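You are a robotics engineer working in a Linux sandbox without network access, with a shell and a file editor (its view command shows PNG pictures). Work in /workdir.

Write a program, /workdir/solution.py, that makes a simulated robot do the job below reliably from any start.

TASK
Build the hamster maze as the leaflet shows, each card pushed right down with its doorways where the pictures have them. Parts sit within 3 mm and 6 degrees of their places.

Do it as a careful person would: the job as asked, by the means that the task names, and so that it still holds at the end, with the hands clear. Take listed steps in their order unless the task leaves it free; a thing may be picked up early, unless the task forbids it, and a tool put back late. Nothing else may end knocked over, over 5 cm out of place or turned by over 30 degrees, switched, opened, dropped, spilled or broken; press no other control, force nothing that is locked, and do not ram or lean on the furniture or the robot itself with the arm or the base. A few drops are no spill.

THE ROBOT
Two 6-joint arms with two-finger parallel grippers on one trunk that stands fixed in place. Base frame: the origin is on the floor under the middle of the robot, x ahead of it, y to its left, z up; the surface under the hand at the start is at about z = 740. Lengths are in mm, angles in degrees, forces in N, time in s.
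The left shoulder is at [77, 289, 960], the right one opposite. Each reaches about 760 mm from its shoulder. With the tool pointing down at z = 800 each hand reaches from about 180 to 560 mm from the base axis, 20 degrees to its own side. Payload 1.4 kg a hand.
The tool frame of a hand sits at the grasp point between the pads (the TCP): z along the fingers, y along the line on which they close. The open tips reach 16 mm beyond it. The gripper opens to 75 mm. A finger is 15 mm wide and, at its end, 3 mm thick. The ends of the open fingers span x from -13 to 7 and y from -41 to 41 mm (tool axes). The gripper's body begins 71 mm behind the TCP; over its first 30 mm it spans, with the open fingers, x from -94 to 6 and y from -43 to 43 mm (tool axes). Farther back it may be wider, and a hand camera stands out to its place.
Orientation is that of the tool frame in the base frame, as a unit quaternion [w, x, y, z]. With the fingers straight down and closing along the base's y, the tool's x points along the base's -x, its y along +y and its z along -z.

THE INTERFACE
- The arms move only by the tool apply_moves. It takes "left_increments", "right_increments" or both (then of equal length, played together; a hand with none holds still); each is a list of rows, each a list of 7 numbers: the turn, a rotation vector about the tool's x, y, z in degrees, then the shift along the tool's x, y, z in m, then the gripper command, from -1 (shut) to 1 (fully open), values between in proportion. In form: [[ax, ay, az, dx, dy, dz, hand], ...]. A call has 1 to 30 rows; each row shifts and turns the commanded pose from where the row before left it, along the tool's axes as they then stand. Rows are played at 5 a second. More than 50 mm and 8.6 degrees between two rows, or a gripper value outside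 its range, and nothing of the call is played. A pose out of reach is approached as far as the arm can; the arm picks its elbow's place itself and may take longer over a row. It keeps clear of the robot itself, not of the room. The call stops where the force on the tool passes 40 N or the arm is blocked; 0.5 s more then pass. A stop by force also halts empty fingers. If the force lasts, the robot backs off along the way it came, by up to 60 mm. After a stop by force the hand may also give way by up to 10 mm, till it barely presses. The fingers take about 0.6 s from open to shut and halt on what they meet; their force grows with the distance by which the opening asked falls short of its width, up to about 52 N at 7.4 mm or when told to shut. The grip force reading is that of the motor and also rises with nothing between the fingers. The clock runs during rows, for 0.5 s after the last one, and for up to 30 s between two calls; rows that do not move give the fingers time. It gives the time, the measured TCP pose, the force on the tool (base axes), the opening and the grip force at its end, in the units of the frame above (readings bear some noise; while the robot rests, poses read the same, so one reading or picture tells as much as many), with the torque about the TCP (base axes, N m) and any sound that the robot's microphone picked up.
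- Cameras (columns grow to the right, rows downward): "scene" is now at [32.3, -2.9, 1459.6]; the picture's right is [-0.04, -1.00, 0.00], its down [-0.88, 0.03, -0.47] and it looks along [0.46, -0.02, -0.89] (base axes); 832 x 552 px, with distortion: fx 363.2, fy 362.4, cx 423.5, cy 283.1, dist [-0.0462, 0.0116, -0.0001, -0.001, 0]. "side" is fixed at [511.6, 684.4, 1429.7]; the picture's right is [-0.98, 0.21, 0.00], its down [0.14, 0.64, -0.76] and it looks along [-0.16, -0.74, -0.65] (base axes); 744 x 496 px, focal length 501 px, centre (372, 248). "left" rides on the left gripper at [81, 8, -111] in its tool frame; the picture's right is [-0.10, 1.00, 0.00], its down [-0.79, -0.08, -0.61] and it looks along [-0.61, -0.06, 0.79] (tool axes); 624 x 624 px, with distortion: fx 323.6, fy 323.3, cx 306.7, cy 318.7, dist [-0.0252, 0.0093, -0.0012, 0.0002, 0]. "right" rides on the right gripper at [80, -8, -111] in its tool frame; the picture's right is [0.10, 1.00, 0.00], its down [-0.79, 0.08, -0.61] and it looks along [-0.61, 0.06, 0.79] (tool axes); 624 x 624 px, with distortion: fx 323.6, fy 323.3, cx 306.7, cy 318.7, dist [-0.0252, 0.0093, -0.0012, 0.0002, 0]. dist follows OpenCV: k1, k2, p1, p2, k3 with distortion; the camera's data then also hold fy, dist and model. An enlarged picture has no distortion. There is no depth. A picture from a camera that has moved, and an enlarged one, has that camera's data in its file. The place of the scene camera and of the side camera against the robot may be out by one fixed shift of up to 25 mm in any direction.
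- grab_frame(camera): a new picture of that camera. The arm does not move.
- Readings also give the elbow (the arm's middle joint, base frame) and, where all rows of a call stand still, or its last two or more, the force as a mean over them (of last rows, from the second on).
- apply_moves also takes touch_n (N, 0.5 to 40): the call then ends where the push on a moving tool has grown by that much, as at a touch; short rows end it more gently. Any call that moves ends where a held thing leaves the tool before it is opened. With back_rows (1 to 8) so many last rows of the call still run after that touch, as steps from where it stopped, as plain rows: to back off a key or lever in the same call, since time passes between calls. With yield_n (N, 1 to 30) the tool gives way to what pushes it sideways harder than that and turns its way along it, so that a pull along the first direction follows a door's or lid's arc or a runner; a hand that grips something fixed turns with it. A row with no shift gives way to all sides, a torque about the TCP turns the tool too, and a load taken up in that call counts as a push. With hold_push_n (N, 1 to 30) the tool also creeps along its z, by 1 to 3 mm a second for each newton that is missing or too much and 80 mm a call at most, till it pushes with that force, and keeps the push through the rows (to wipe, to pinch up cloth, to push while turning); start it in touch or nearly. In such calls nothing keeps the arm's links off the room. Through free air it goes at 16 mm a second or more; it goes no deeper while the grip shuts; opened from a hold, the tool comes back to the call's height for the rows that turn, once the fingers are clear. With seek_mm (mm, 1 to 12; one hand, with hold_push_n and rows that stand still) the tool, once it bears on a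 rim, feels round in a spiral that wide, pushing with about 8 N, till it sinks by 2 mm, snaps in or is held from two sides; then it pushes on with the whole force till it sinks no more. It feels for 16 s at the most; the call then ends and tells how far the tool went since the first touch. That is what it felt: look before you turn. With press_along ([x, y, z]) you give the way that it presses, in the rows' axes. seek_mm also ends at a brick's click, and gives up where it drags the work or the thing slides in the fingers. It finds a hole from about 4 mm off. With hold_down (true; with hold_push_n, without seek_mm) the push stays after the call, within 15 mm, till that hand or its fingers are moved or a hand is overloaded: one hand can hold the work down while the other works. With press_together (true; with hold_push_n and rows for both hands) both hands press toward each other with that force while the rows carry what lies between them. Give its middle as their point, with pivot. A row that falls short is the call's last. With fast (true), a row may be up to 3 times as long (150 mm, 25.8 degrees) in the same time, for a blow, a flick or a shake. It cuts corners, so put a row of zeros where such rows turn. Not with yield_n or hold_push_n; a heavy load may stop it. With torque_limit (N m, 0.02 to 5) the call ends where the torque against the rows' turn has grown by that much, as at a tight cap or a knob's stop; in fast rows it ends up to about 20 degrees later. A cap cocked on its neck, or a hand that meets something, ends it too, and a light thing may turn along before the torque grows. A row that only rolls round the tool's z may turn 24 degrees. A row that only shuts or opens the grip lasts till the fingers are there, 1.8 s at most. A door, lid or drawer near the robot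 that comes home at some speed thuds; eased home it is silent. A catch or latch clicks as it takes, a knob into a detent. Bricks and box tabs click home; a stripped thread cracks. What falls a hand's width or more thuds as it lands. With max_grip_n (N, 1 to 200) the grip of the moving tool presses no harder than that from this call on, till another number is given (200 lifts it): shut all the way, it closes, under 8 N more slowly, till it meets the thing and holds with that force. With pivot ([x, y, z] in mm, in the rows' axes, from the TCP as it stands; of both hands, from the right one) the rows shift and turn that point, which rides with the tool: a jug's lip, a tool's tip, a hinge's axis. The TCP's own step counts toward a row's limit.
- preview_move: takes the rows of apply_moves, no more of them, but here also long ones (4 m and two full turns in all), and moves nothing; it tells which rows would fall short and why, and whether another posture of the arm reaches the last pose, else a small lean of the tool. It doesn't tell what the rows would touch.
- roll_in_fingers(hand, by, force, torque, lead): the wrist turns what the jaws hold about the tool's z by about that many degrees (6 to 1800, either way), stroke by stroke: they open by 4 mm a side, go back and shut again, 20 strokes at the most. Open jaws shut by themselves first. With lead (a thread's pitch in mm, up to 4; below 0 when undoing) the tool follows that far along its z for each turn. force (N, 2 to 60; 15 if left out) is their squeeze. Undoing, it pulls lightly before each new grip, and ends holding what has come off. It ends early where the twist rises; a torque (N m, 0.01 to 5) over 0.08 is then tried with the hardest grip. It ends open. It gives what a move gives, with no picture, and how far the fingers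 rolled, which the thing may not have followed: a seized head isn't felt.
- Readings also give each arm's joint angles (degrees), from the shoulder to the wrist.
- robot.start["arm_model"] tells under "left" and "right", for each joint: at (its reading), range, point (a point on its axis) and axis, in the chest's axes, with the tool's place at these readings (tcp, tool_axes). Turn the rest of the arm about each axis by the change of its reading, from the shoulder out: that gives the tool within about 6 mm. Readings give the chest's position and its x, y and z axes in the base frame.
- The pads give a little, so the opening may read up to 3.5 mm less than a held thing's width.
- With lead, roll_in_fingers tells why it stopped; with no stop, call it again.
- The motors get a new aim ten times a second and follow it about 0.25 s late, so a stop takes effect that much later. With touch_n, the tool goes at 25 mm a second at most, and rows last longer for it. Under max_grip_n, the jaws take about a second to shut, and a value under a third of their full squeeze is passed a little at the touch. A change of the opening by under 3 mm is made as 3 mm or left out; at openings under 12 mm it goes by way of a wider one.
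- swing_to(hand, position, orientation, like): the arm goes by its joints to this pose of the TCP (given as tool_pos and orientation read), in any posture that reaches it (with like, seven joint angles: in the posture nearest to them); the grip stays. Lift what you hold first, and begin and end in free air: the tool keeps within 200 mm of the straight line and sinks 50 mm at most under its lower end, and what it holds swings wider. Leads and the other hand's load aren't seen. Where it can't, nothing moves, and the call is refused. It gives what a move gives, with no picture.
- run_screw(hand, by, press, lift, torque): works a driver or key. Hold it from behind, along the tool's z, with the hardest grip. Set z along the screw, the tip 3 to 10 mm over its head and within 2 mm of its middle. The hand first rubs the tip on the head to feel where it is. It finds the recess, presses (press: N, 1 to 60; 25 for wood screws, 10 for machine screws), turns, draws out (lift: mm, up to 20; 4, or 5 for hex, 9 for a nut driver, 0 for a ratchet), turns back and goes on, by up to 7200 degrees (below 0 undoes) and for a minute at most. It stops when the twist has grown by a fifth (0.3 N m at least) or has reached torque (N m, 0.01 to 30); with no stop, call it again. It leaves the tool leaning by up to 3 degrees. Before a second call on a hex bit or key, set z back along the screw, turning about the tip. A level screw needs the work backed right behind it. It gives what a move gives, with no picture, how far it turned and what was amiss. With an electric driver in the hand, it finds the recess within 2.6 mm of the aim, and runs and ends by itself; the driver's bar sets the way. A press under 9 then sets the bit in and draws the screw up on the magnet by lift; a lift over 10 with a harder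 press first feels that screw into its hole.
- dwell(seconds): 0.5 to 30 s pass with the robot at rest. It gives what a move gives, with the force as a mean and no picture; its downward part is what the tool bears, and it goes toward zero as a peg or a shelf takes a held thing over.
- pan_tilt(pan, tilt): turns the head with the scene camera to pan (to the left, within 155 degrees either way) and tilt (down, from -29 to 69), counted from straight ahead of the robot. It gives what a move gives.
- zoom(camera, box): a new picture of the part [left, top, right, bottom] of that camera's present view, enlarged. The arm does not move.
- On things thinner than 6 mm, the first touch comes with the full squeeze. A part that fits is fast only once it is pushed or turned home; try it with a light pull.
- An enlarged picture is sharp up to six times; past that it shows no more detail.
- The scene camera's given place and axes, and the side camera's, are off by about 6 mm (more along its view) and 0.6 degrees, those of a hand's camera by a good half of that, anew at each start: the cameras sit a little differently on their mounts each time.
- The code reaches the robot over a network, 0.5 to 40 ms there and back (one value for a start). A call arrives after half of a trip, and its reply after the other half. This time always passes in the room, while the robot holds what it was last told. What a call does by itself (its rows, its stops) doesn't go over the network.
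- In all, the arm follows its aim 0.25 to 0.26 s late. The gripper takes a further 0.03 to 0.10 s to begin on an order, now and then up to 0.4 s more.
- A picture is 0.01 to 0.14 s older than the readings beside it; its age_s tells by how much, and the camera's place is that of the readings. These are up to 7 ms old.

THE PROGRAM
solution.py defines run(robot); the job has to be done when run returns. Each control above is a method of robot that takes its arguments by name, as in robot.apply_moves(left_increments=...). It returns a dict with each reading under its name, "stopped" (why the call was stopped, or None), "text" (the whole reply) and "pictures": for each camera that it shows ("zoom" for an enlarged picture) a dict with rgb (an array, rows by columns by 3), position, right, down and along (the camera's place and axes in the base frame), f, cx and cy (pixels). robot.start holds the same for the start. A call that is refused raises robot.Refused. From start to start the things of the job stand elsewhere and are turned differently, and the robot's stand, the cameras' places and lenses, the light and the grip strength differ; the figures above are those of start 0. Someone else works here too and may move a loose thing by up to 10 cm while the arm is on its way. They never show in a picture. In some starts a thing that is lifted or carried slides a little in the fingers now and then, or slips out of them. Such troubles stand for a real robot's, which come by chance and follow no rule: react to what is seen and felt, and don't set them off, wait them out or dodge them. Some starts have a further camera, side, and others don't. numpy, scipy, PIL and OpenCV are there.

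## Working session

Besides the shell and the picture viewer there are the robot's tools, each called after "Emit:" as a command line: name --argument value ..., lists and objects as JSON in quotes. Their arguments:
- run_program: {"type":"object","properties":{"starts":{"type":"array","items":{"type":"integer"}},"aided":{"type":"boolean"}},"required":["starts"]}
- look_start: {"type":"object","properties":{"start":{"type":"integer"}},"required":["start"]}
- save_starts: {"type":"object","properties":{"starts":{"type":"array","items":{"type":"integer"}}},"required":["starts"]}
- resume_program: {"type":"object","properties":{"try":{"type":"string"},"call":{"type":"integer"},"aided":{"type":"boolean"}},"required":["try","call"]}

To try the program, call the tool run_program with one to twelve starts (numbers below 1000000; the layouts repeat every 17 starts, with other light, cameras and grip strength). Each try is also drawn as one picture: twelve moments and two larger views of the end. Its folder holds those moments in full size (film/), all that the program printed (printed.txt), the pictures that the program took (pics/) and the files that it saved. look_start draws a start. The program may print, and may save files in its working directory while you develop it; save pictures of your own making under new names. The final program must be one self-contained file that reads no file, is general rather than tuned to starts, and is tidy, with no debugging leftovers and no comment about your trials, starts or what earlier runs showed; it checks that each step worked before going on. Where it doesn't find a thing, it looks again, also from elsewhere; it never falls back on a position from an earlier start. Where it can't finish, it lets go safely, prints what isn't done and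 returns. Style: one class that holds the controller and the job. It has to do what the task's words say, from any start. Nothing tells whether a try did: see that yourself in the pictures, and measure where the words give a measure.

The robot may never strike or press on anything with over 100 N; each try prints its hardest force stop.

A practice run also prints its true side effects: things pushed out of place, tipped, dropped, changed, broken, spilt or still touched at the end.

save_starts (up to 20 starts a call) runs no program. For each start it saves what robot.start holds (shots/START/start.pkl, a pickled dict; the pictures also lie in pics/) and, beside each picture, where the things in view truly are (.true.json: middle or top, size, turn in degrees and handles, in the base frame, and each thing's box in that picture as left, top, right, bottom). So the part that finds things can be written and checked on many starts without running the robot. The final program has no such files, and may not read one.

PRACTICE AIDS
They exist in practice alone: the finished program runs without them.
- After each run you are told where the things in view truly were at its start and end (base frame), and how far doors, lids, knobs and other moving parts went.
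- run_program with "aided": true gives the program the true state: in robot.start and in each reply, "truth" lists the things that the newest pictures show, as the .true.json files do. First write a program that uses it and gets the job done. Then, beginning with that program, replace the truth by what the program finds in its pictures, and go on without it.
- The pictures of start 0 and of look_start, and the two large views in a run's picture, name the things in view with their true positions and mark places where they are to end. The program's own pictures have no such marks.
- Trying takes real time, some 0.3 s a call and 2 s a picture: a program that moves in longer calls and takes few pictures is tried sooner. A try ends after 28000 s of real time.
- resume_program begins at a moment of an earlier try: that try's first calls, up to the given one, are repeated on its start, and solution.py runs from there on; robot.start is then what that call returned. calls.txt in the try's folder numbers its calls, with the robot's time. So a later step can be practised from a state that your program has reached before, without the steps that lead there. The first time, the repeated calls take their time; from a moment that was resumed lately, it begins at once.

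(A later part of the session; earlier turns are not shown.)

View /tmp/a.png

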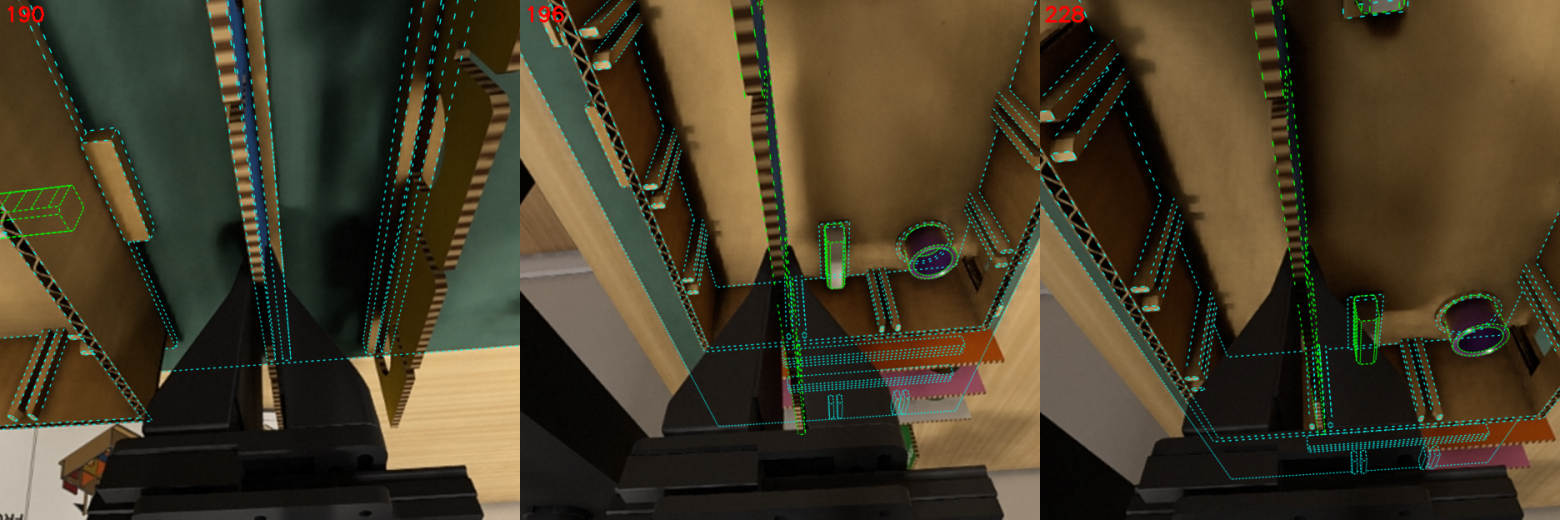

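```bash
cd /workdir && ls runs/012_start1 | head; grep -n -A32 "def lower" src_ctx3/h_job.py | head -60; grep -i "stuck\|down\|placed\|press\|ATTEM" runs/012_start1/log.txt | sed 's/  */ /g' | cut -c1-130 | head -50
```

```text
calls.txt
film
film.png
log.pkl
log.txt
pics
printed.txt
solution.py
 28 down 44 [-0.26 0.23 43.82 -0.25 -0.42 43.15]
 29 down 31.5 [ 0.34 -0.6 30.5 0.34 -0.6 31.1 ]
 30 down 18.8 [ 0.7 -0.08 18.12 0.69 -0.05 19.06]
 31 down 6.6 [0.26 0.19 5.23 0.26 0.27 5.2 ]
 32 down -6 [-0.05 -0.13 0.22 -0.05 -0.06 0.2 ]
 33 stuck? [-0.16 -0.02 0.38 -0.15 -0.51 -0.02]
 33 ATTEMPTS blue card 1
 37 placed 0.74 156 [ 0.05 0. 0.52 -0.32 0.32 -0.07] [0.89 0.13 1.27 0.29 0.65 0.06]
 68 down 44 [ 0.53 -0.4 43.33 0.52 0.01 44.21]
 69 down 31.8 [ 0.02 -0.3 30.63 0.02 -0.01 30.41]
 70 down 18.5 [ 0.19 0.58 17.95 0.19 0.35 18.47]
 71 down 6.2 [0.27 0.9 6.77 0.28 0.8 7.25]
 72 down -5.0 [0.27 0.67 0.69 0.28 0.53 0.63]
 73 stuck? [ 0.65 0.28 0.57 0.65 -0.03 0.38]
 73 ATTEMPTS yellow card 1
 77 placed 0.71 141 [ 0.01 0.12 0.35 0.36 -0.2 0.05] [0.85 0.08 1.23 0.16 0.6 0.07]
 116 down 44 [ 1.06 -0.26 44.6 1.06 -0.26 45.88]
 117 down 33.2 [ 1.36 0.18 34.97 1.36 0.21 35.53]
 118 down 23.2 [-0.64 -0.05 25.28 -0.63 -0.52 25.07]
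 119 down 13.2 [-0.34 0.44 15.29 -0.35 0.87 15.44]
 120 down 3.4 [0.61 0.11 5.81 0.6 0.34 7.08]
 121 down -5.6 [ 0.75 0.11 -1.31 0.74 0.34 0.25]
 122 stuck? [ 0.47 -0.11 0.07 0.46 0.45 0.96]
 122 ATTEMPTS pink card 1
 126 placed 0.8 102 [-0.05 0.42 0.43 0. 0.51 -0.26] [0.89 0.11 1.03 0.23 0.65 0.09]
 144 down 44 [-0.14 0.17 46.56 -0.15 0.5 46.5 ]
 145 down 34.5 [-0.52 0.16 36.14 -0.5 -0.57 36.04]
 146 down 24.1 [ 0.17 0.05 26.44 0.16 0.28 26.58]
 147 down 14.5 [ 0.17 0.41 17.41 0.16 0.81 17.85]
 148 down 5.6 [0.18 0.26 7.3 0.17 0.71 7.93]
 149 down -4.4 [ 0.11 -0.03 0.01 0.1 0.41 0.32]
 150 stuck? [-0.37 0.03 0.02 -0.39 0.66 0.06]
 150 ATTEMPTS white card 1
 154 placed 0.73 91 [-0.43 -0. 0.61 -0.06 -0.19 -0.19] [0.65 0.12 1.63 0.3 0.73 0.1 ]
 181 down 44 [ 0.73 0.51 45.79 0.73 0.12 46.06]
 182 down 33.9 [ 0.69 0.46 35.51 0.7 0.14 35.71]
 183 down 23.6 [ 0.82 0.13 25.61 0.82 0.23 26.01]
 184 down 13.8 [ 0.54 -0.01 13.54 0.54 -0.09 13.77]
 185 down 1.7 [ 0.2 0.07 2.82 0.2 -0.05 2.81]
 186 down -6 [ 0.36 0.3 -0.47 0.37 -0.19 0.12]
 187 stuck? [ 0.49 -0.02 -0.03 0.49 -0.25 -0.09]
 187 ATTEMPTS orange card 1
 191 placed 0.76 108 [-0.08 -0.35 -0.01 0.05 0.31 -0.2 ] [0.93 0.1 1.25 0.19 0.81 0.09]
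 219 down 44 [-2.15 1.68 55.62 -2.18 1.97 55.27]
 220 stuck? [-1.18 1.95 55.44 -1.21 2.33 55.01]
 228 down 44 [ 3.53 -3.23 46.39 3.52 -3.09 46.78]
 229 down 34.6 [ 3.42 -2.88 46.29 3.4 -2.76 46.31]
 230 stuck? [ 3.54 -2.51 46.86 3.54 -2.48 46.97]
 240 down 44 [ 0.9 -0.82 46.49 0.92 -1.07 46.69]
 241 down 34.6 [-0.4 0.49 39.21 -0.42 0.76 39.07]
```

```bash
cd /workdir; ls; ls src dev; wc -l src/*.py solution.py; ls runs | tail -10
```

```text
L
S
build.py
dev
mont.py
pics
runs
shots
solution.py
src
src_ctx3
start0
tab.py
dev:
D.json
D_out.json
__pycache__
calib.py
common.py
data1.py
ed.py
fing.pkl
full.py
g1.py
hook.py
kin0.py
kin1.py
lib.py
lim3.py
mk.py
model0.py
mv0.py
mv1.py
pose3.pkl
pose3b.pkl
s.py
t1.py
t10.py
t11.py
t12.py
t13.py
t14.py
t15.py
t2.pkl
t2.py
t20.py
t21.py
t22.py
t23.py
t24.py
t25.py
t26.py
t27.py
t3.py
t30.py
t31.py
t32.py
t33.py
t34.py
t35.py
t36.py
t37.py
t38.py
t39.py
t4.py
t5.py
t6.py
t7.py
t8.pkl
t8.py
t9.py
tri.py
truths.py
v.py
z.py

src:
a_geometry.py
b_model.py
c_vision.py
d_arm.py
e_parts.py
f_class.py
g_see.py
h_job.py
y_run.py
   141 src/a_geometry.py
   259 src/b_model.py
   351 src/c_vision.py
    80 src/d_arm.py
   204 src/e_parts.py
   173 src/f_class.py
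   242 src/g_see.py
   195 src/h_job.py
     4 src/y_run.py
  1682 solution.py
  3331 total
014_start33
015_start0
015_start1
016_start0
016_start1
017_start0
017_start1
018_start0
019_start1
019_start6
```

```bash
cd /workdir; cat src/a_geometry.py src/b_model.py
```

```text
"""Builds the hamster maze of the leaflet with a two-armed robot.

Lengths are in mm and angles in degrees; a pose is a 4 x 4 matrix. The kit's frame lies on the
board under the middle of the maze, x away from the robot, y to its left, z up. The joint readings
miss the true hand by some degrees, so every fine move is aimed by fitting the kit's edges in
the hand's own picture.
"""
import itertools
from types import SimpleNamespace as Bag

import cv2
import numpy as np
from scipy.spatial.transform import Rotation

# ---------------------------------------------------------------- poses


def turn(vector):
    """Rotation matrix of a rotation vector in degrees."""
    return cv2.Rodrigues(np.radians(np.asarray(vector, float)))[0]


def turn_vector(matrix):
    return np.degrees(Rotation.from_matrix(matrix[:3, :3]).as_rotvec())


def pose(position=(0, 0, 0), rotation=None):
    result = np.eye(4)
    result[:3, 3] = position
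    if rotation is not None:
        result[:3, :3] = rotation
    return result


def shift(x=0.0, y=0.0, z=0.0):
    return pose((x, y, z))


def spin(axis, angle):
    """Pose turned about the x, y or z axis (0, 1, 2)."""
    c, s = np.cos(np.radians(angle)), np.sin(np.radians(angle))
    i, j = (axis + 1) % 3, (axis + 2) % 3
    result = np.eye(4)
    result[i, i], result[i, j], result[j, i], result[j, j] = c, -s, s, c
    return result


def inv(frame):
    return pose(-frame[:3, 3] @ frame[:3, :3], frame[:3, :3].T)


def apply(frame, points):
    return np.asarray(points, float) @ frame[:3, :3].T + frame[:3, 3]


def nudge(step):
    """Pose of a six-vector: shift, then rotation vector."""
    return pose(step[:3], turn(step[3:]))


def gap(frame, other):
    """Six-vector that leads from one pose to the other, in the axes of the first."""
    between = inv(frame) @ other
    return np.r_[between[:3, 3], turn_vector(between)]


def blend(frame, other, share):
    return frame @ nudge(gap(frame, other) * share)


def size(vector):
    return float(np.linalg.norm(vector))


def unit(vector):
    return np.asarray(vector, float) / np.maximum(np.linalg.norm(vector, axis=-1, keepdims=True), 1e-9)


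def heading(frame):
    return np.degrees(np.arctan2(frame[1, 0], frame[0, 0]))


# ---------------------------------------------------------------- the arms

SIDES = {"left": 1, "right": -1}
DOWN = spin(1, 180)
JOINT_LOW = np.array([-148.0, -88, 2, -88, 2, -118])
JOINT_HIGH = np.array([173.0, 118, 175, 88, 178, 118])
UPPER_ARM, FOREARM, FOREARM_RISE, WRIST_DROP = 264.0, 245.0, 60.0, 74.0
WRIST = np.array([-44.0, 0, -166.3])


def links(hand, joints):
    """Poses of the six links, each with its origin on its joint, and of the tool."""
    side = SIDES[hand]
    frames = [shift(60, 300 * side, 960) @ spin(2, -side * joints[0])]
    frames.append(frames[-1] @ shift(20) @ spin(1, joints[1]))
    frames.append(frames[-1] @ shift(z=UPPER_ARM) @ spin(1, joints[2] - 90))
    frames.append(frames[-1] @ shift(FOREARM, 0, FOREARM_RISE) @ spin(1, joints[3] - 90))
    frames.append(frames[-1] @ shift(z=-WRIST_DROP) @ spin(0, side * (joints[4] - 90)))
    frames.append(frames[-1] @ spin(2, side * joints[5]))
    frames.append(frames[-1] @ pose(WRIST) @ DOWN)
    return frames


def forward(hand, joints):
    return links(hand, joints)[-1]


def inverse(hand, tool):
    """Joint angles for tool poses (any leading shape) and the reach that is left over, in mm."""
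    side = SIDES[hand]
    axes = tool[..., :3, :3] @ DOWN[:3, :3]
    wrist = tool[..., :3, 3] - axes @ WRIST - [60, 300 * side, 960]
    azimuth = np.arctan2(wrist[..., 1], wrist[..., 0])
    c, s = np.cos(azimuth)[..., None], np.sin(azimuth)[..., None]
    outward = c * axes[..., 0, :] + s * axes[..., 1, :]
    across = c * axes[..., 1, :] - s * axes[..., 0, :]
    pitch = np.arctan2(outward[..., 2], axes[..., 2, 2])
    sway = np.arcsin(np.clip(-across[..., 2], -1, 1))
    roll = np.arctan2(across[..., 0], across[..., 1])
    out = np.hypot(wrist[..., 0], wrist[..., 1]) - 20 + WRIST_DROP * np.sin(pitch)
    up = wrist[..., 2] + WRIST_DROP * np.cos(pitch)
    fore, span = np.hypot(FOREARM, FOREARM_RISE), np.hypot(out, up)
    bend = np.arccos(np.clip((span**2 - UPPER_ARM**2 - fore**2) / (2 * UPPER_ARM * fore), -1, 1))
    shoulder = np.arctan2(out, up) - np.arctan2(fore * np.sin(bend), UPPER_ARM + fore * np.cos(bend))
    elbow = bend + np.arctan2(FOREARM_RISE, FOREARM)
    angles = [-side * azimuth, shoulder, elbow, pitch + np.pi - shoulder - elbow,
              np.pi / 2 + side * sway, side * roll]
    return np.degrees(np.stack(angles, -1)), UPPER_ARM + fore - span


def spare_reach(elbow):
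    """Reach that is left at an angle of the elbow, in mm."""
    fore, bend = np.hypot(FOREARM, FOREARM_RISE), np.radians(elbow) - np.arctan2(FOREARM_RISE, FOREARM)
    return np.sign(bend) * (UPPER_ARM + fore - np.sqrt(UPPER_ARM**2 + fore**2 + 2 * UPPER_ARM * fore * np.cos(bend)))


def reading_pose(reply, hand):
    w, *vector = reply[hand + "_orientation"]
    return pose(reply[hand + "_tool_pos"], Rotation.from_quat([*vector, w]).as_matrix())

# ---------------------------------------------------------------- shapes
# A shape has boxes (middles, axes, halves), which hide and block, and edge samples (points, runs,
# radii), which are looked for in pictures. A sample with a radius lies on a cylinder's outline.


def shape(boxes=(), lines=(), spacing=4.0):
    """boxes: (corner, opposite corner[, pose]); lines: (start, end[, radius])."""
    middles, axes, halves, points, runs, radii = [], [], [], [], [], []
    for low, high, *frame in boxes:
        frame = frame[0] if frame else np.eye(4)
        middles.append(apply(frame, np.add(low, high) / 2))
        axes.append(frame[:3, :3])
        halves.append(np.abs(np.subtract(high, low)) / 2)
    for start, end, *radius in lines:
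        run = np.subtract(end, start)
        count = max(1, round(size(run) / spacing))
        points.extend(start + np.outer((np.arange(count) + 0.5) / count, run))
        runs.extend([unit(run)] * count)
        radii.extend((radius or [0]) * count)
    return Bag(middles=np.reshape(middles, (-1, 3)), axes=np.reshape(axes, (-1, 3, 3)),
               halves=np.reshape(halves, (-1, 3)), points=np.reshape(points, (-1, 3)),
               runs=np.reshape(runs, (-1, 3)), radii=np.array(radii, float))


def moved(frame, body):
    return Bag(middles=apply(frame, body.middles), axes=frame[:3, :3] @ body.axes, halves=body.halves,
               points=apply(frame, body.points), runs=body.runs @ frame[:3, :3].T, radii=body.radii)


def joined(bodies):
    bodies = [shape(), *bodies]
    return Bag(**{key: np.concatenate([vars(body)[key] for body in bodies]) for key in vars(bodies[0])})


def solid(body):
    """A shape without its edges."""
    return Bag(**{**vars(shape()), "middles": body.middles, "axes": body.axes, "halves": body.halves})


def chain(corners):
    return list(zip(corners, corners[1:]))


def rectangle(x0, x1, y0, y1, z):
    return chain([(x0, y0, z), (x1, y0, z), (x1, y1, z), (x0, y1, z), (x0, y0, z)])


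def circle(x, y, radius, z, count=24):
    angles = np.linspace(0, 2 * np.pi, count + 1)
    return chain([(x + radius * np.cos(a), y + radius * np.sin(a), z) for a in angles])


def block_lines(low, high):
    (x0, y0, z0), (x1, y1, z1) = low, high
    uprights = [((x, y, z0), (x, y, z1)) for x in (x0, x1) for y in (y0, y1)]
    return rectangle(x0, x1, y0, y1, z0) + rectangle(x0, x1, y0, y1, z1) + uprights


def blocks(boxes):
    return shape(boxes, [line for box in boxes for line in block_lines(*box)])


def post(x, y, radius, z0, z1):
    """An upright cylinder: boxes within it, and its outline."""
    a, b = radius * np.cos(np.radians(15)), radius * np.sin(np.radians(15))
    boxes = [((-a, -b, z0), (a, b, z1), shift(x, y) @ spin(2, angle)) for angle in range(0, 180, 30)]
    return shape(boxes, [((x, y, z0), (x, y, z1), side * radius) for side in (1, -1)], 3)


FLOOR, WALL_TOP, RACK_TOP, TABLE = 6.0, 62.0, 10.5, -17.0
SOCKET = (104.5, -30.0)
RING = (62.0, -93.0)


def maze_shape():
    boxes = [((-114, -127, 0), (114, 127, FLOOR))]
    lines = rectangle(-95.6, 95.6, -126.6, 126.6, WALL_TOP) + rectangle(-91.5, 91.5, -122.4, 122.4, WALL_TOP)
    lines += rectangle(-91, 91, -122, 122, FLOOR) + block_lines(*boxes[0])
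    lines += circle(*RING, 19.15, 9.55) + circle(*RING, 16.65, 9.55)
    lines += circle(*SOCKET, 8.2, 33.5, 12) + circle(*SOCKET, 5.6, 33.5, 12)
    rails = []
    for s in (1, -1):
        boxes += [((s * 91, -127, FLOOR), (s * 96, 127, WALL_TOP)), ((-96, s * 122, FLOOR), (96, s * 127, WALL_TOP))]
        lines += rectangle(-10, 10, s * 67, s * 119, 9.55) + rectangle(-6.7, 6.7, s * 70.3, s * 115.7, 9.55)
        for t in (1, -1):
            ribs = [((s * 91, y + t * 2.35, FLOOR), (s * 85, y + t * 6.45, 55)) for y in (-62, 0, 62)]
            ribs += [((x + t * 2.35, s * 122, FLOOR), (x + t * 6.45, s * 116, 55)) for x in (-31, 31)]
            lines += [line for rib in ribs for line in block_lines(*rib)[8:]]
            for y in (-62, 0, 62):
                lines += rectangle(s * 91, s * 85, y + t * 4.1, y + t * 6.45, 60)
            for x in (-31, 31):
                lines += rectangle(x + t * 4.1, x + t * 6.45, s * 122, s * 116, 60)
            boxes += [(low, (*high[:2], 60)) for low, high in ribs]
            boxes += [((t * 6.7, s * 67, FLOOR), (t * 10, s * 119, 9.55)),
                      ((-10, s * 93 + t * 22.7, FLOOR), (10, s * 93 + t * 26, 9.55)),
                      ((s * 96, t * 25 - s * 93, FLOOR), (s * 101, t * 30 - s * 93, 54))]
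            rails.append(((s * 101, t * 19.5 - s * 93, FLOOR), (s * 105, t * 30 - s * 93, 54)))
    return joined([shape(boxes, lines), blocks(rails), post(*SOCKET, 8.2, FLOOR, 33.5)])


def board_shape():
    boxes = []
    for s in (1, -1):
        boxes += [((s * 114.7, -24, 0), (s * 126.5, 24, 9.6)), ((-24, s * 127.7, 0), (24, s * 139.4, 9.6))]
        boxes += [((-100, y + s * 2.4, 0), (130, y + s * 7.4, 10.5)) for y in (190, 252)]
        boxes += [((-50, y + s * 2.4, 0), (120, y + s * 7.4, 10.5)) for y in (-180, -232, -284)]
        boxes += [((x + s * 2.4, -365, 0), (x + s * 7.4, -325, 10.5)) for x in (0, 75)]
    lines = rectangle(-150, 150, -390, 390, 0) + rectangle(-150, 150, -390, 390, TABLE)
    lines += rectangle(-145, -127, 250, 370, 0) + circle(100, 345, 10.4, 20.2, 12)
    return joined([shape([((-150, -390, TABLE), (150, 390, 0))], lines), blocks(boxes), post(100, 345, 10.4, 0, 20.2)])


def card_shape(half, height, doors=(), top_slits=(), low_slits=()):
    """A card with its origin in the middle of its lower edge, x along it and z up."""
    lower = [[(x - 18, 0)] + [(x - 18 * np.cos(a), 18 + 18 * np.sin(a)) for a in np.linspace(0, np.pi, 13)]
             + [(x + 18, 0)] for x in doors]
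    lower += [[(x - 2.5, 0), (x - 2.5, 28.3), (x + 2.5, 28.3), (x + 2.5, 0)] for x in low_slits]
    upper = [[(x + 4, height), (x + 2.5, height - 4), (x + 2.5, 27.5), (x - 2.5, 27.5), (x - 2.5, height - 4),
              (x - 4, height)] for x in sorted(top_slits, reverse=True)]
    corners = [(-half, 0), *sum(sorted(lower), []), (half, 0), (half, height), *sum(upper, []),
               (-half, height), (-half, 0)]
    lines = [line for y in (-2, 2) for line in chain([(x, y, z) for x, z in corners])]
    lines += [((x, -2, z), (x, 2, z)) for x in (-half, half) for z in (0, height)]
    return shape([((-half, -2, 0), (half, 2, height))], lines)


def hurdle_shape():
    half = [(5, 0), (6, 1.45), (6, 15.5), (4.1, 18)]
    profile = half + [(-y, z) for y, z in half[::-1]] + half[:1]
    lines = [line for x in (-22, 22) for line in chain([(x, y, z) for y, z in profile])]
    lines += [((-22, y, z), (22, y, z)) for y, z in profile[1:]]
    lines += [((x, y, 1.5), (x, y, 15.5)) for y in (-6.05, 6.05) for x in np.arange(-17.5, 18, 7)]
    boxes = [((-22, -y, low), (22, y, high)) for y, low, high in ((6, 1.45, 15.5), (5, 0, 16.8), (4.1, 0, 18))]
    return shape(boxes, lines, 2.5)


def cup_shape():
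    lines = [line for radius, z in ((15.6, 22), (12.5, 21.7), (12, 3), (14.1, -0.1)) for line in circle(0, 0, radius, z, 36)]
    wall = []
    for radius, low, high in ((14.95, 0.8, 8), (15.3, 8, 14.5), (15.6, 14.5, 22)):
        wall += [((12.8, -0.259 * radius, low), (0.966 * radius, 0.259 * radius, high), spin(2, a)) for a in range(0, 360, 30)]
        lines += [((0, 0, low), (0, 0, high), side * radius) for side in (1, -1)]
    return joined([shape(wall, lines, 3), solid(post(0, 0, 14.1, 0, 2.5))])


def flag_shape():
    pennant = shape([((4, -0.5, 92), (22, 0.5, 106)), ((22, -0.5, 97), (40, 0.5, 101))],
                    chain([(4, 0, 112), (40, 0, 99), (4, 0, 86)]), 3)
    return joined([post(0, 0, 4, 0, 115), pennant, shape(lines=circle(0, 0, 4, 0.3, 8))])


def leaflet_shape():
    """The leaflet on its easel as a stair of boxes, with its origin in the middle of its foot."""
    stair = [((152 * share + 1, -210, 0), (195, 210, 265 * (share + 0.05))) for share in np.arange(0, 1, 0.05)]
    return shape(stair + [((-10, -212, 0), (2, 212, 8))], chain([(0, -210, 1), (0, 210, 1), (152, 210, 265), (152, -210, 265), (0, -210, 1)]), 8)


# A finger's outline from its tip upward: z, x of its back, thickness. Its front lies at x = 7.
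FINGER = np.array([(16, -5, 2.5), (8, -12, 4), (0, -19, 5.5), (-10, -29, 8.5), (-20, -39, 12), (-28, -48, 15.5),
                   (-35, -57, 19), (-45, -77, 24), (-51, -94, 27), (-68, -94, 27)])
PALM = [((-94, -45, -87), (7, 45, -62)), ((-88, -32, -205), (-10, 32, -87))]
PLATFORM = ((-100, -425, 800), (162, 425, 872))
CAMERA_MOUNT = [((-14, -10, -128), (72, 10, -118)), ((70, -22, -138), (102, 22, -104))]


def hand_shape(width):
    boxes = [((back, s * width / 2, z0), (7, s * (width / 2 + thick), z1))
             for s in (1, -1) for (z0, _, _), (z1, back, thick) in zip(FINGER, FINGER[1:])]
    return shape(boxes + PALM)


def finger_outline(width):
    """The edges of the fingers that the hand's camera sees against the background."""
    front = [(5.9, 1.7, 15), (5.9, 3.35, 8), (6, 4.65, 0), (7.3, 5, -8), (7.55, 6.3, -16), (7.8, 10.3, -26),
             (7.8, 14.4, -36), (7.8, 18.6, -46)]
    back = [(-4, 0, 15), (-10.3, 0, 8), (-17.7, 0, 0), (-27.9, 0.65, -12), (-38.6, 1.35, -24), (-48, 1.75, -36)]
    tip = [(7, 0.3, 11.1), (7, 0.9, 11.1), (7, 1.5, 11.1)]
    return shape(lines=[line for s in (1, -1) for edge in (front, back, tip)
                        for line in chain([(x, s * (width / 2 + y), z) for x, y, z in edge])], spacing=2)


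def finger_points(width):
    """Points along the edges of the fingers, in the tool's frame."""
    lines = []
    for s in (1, -1):
        rings = [[(x, s * (width / 2 + depth), z) for x, depth in ((7, 0), (7, thick), (back, thick), (back, 0), (7, 0))]
                 for z, back, thick in FINGER]
        lines += [line for rail in list(zip(*rings))[:4] for line in chain(rail)]
        lines += chain(rings[0]) + [(ring[1], ring[2]) for ring in rings[1:-1:2]]
    return shape(lines=lines, spacing=6).points


def palm_points():
    """Points on the rest of the hand."""
    lines = [line for box in PALM + CAMERA_MOUNT for line in block_lines(*box)]
    lines += [((-94, y, -62), (7, y, -62)) for y in (-22, 0, 22)] + [((7, 0, -62), (7, 0, -118)), ((0, 0, -118), (102, 0, -104))]
    return shape(lines=lines, spacing=14).points


def arm_shape(hand, joints):
    frames = links(hand, joints)
    return shape([((-50, -50, -40), (50, 50, 310), frames[1]), ((-40, -45, -10), (290, 45, 105), frames[2]),
                  ((-45, -45, -110), (75, 45, 40), frames[3])] + [(*box, frames[6]) for box in CAMERA_MOUNT])


def distances(points, body):
    """Distance of each point from the nearest box of a shape."""
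    over = np.abs(np.einsum("...ni,nij->...nj", points[..., None, :] - body.middles, body.axes)) - body.halves
    return np.linalg.norm(np.maximum(over, 0), axis=-1).min(-1)


def corners_of(body):
    signs = np.array(list(itertools.product((-1, 1), repeat=3)))
    return body.middles[:, None] + np.einsum("nij,nkj->nki", body.axes, signs * body.halves[:, None])


RELIEF_LOW, RELIEF_SIZE = np.array([-620, -800]), (1100, 1650)


def relief_of(body):
    """Height map of a shape over the table, a cell to the mm; keyed by how far it has been widened."""
    heights = np.full(RELIEF_SIZE, TABLE, np.float32)
    for corners in sorted(corners_of(body), key=lambda box: box[:, 2].max()):
        outline = cv2.convexHull(np.round((corners[:, :2] - RELIEF_LOW)[:, ::-1] * 16).astype(np.int32))
        cv2.fillConvexPoly(heights, outline, max(TABLE, corners[:, 2].max()), shift=4)
    return {0: heights}


def headroom(relief, points, wide):
    """How far points lie above all that stands, with that made so many mm wider (or narrower)."""
    if wide not in relief:
        disc = cv2.getStructuringElement(cv2.MORPH_ELLIPSE, (2 * abs(wide) + 1,) * 2)
        relief[wide] = (cv2.dilate if wide > 0 else cv2.erode)(relief[0], disc)
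    row, column = (np.clip(points[..., k] - RELIEF_LOW[k] + 0.5, 0, RELIEF_SIZE[k] - 1).astype(np.intp) for k in (0, 1))
    return points[..., 2] - relief[wide][row, column]


def carried(frames, points):
    """Points as each of many poses carries them."""
    return points @ np.swapaxes(frames[..., :3, :3], -1, -2) + frames[..., None, :3, 3]


def hidden(eye, points, body, grow=-0.15):
    """Which points a shape hides from the eye."""
    result = np.zeros(len(points), bool)
    if not len(points):
        return result
    rays, ahead = (points - eye).T, unit(points.mean(0) - eye)
    cone = np.arccos(np.clip(unit(rays.T) @ ahead, -1, 1)).max()
    share = (np.linalg.norm(body.halves, axis=1) + 2 * abs(grow)) / np.linalg.norm(body.middles - eye, axis=1)
    near = (share > 1) | (np.arccos(np.clip(unit(body.middles - eye) @ ahead, -1, 1)) < cone + np.arcsin(share.clip(0, 1)))
    with np.errstate(divide="ignore", invalid="ignore"):
        for middle, axes, half in zip(body.middles[near], body.axes[near], body.halves[near] + grow):
            origin, slope = ((eye - middle) @ axes)[:, None], 1 / (axes.T @ rays)
            first, second = (-half[:, None] - origin) * slope, (half[:, None] - origin) * slope
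            enter, leave = np.minimum(first, second).max(0), np.maximum(first, second).min(0)
            result |= (enter < leave) & (enter < 1) & (leave > 0)
    return result
```

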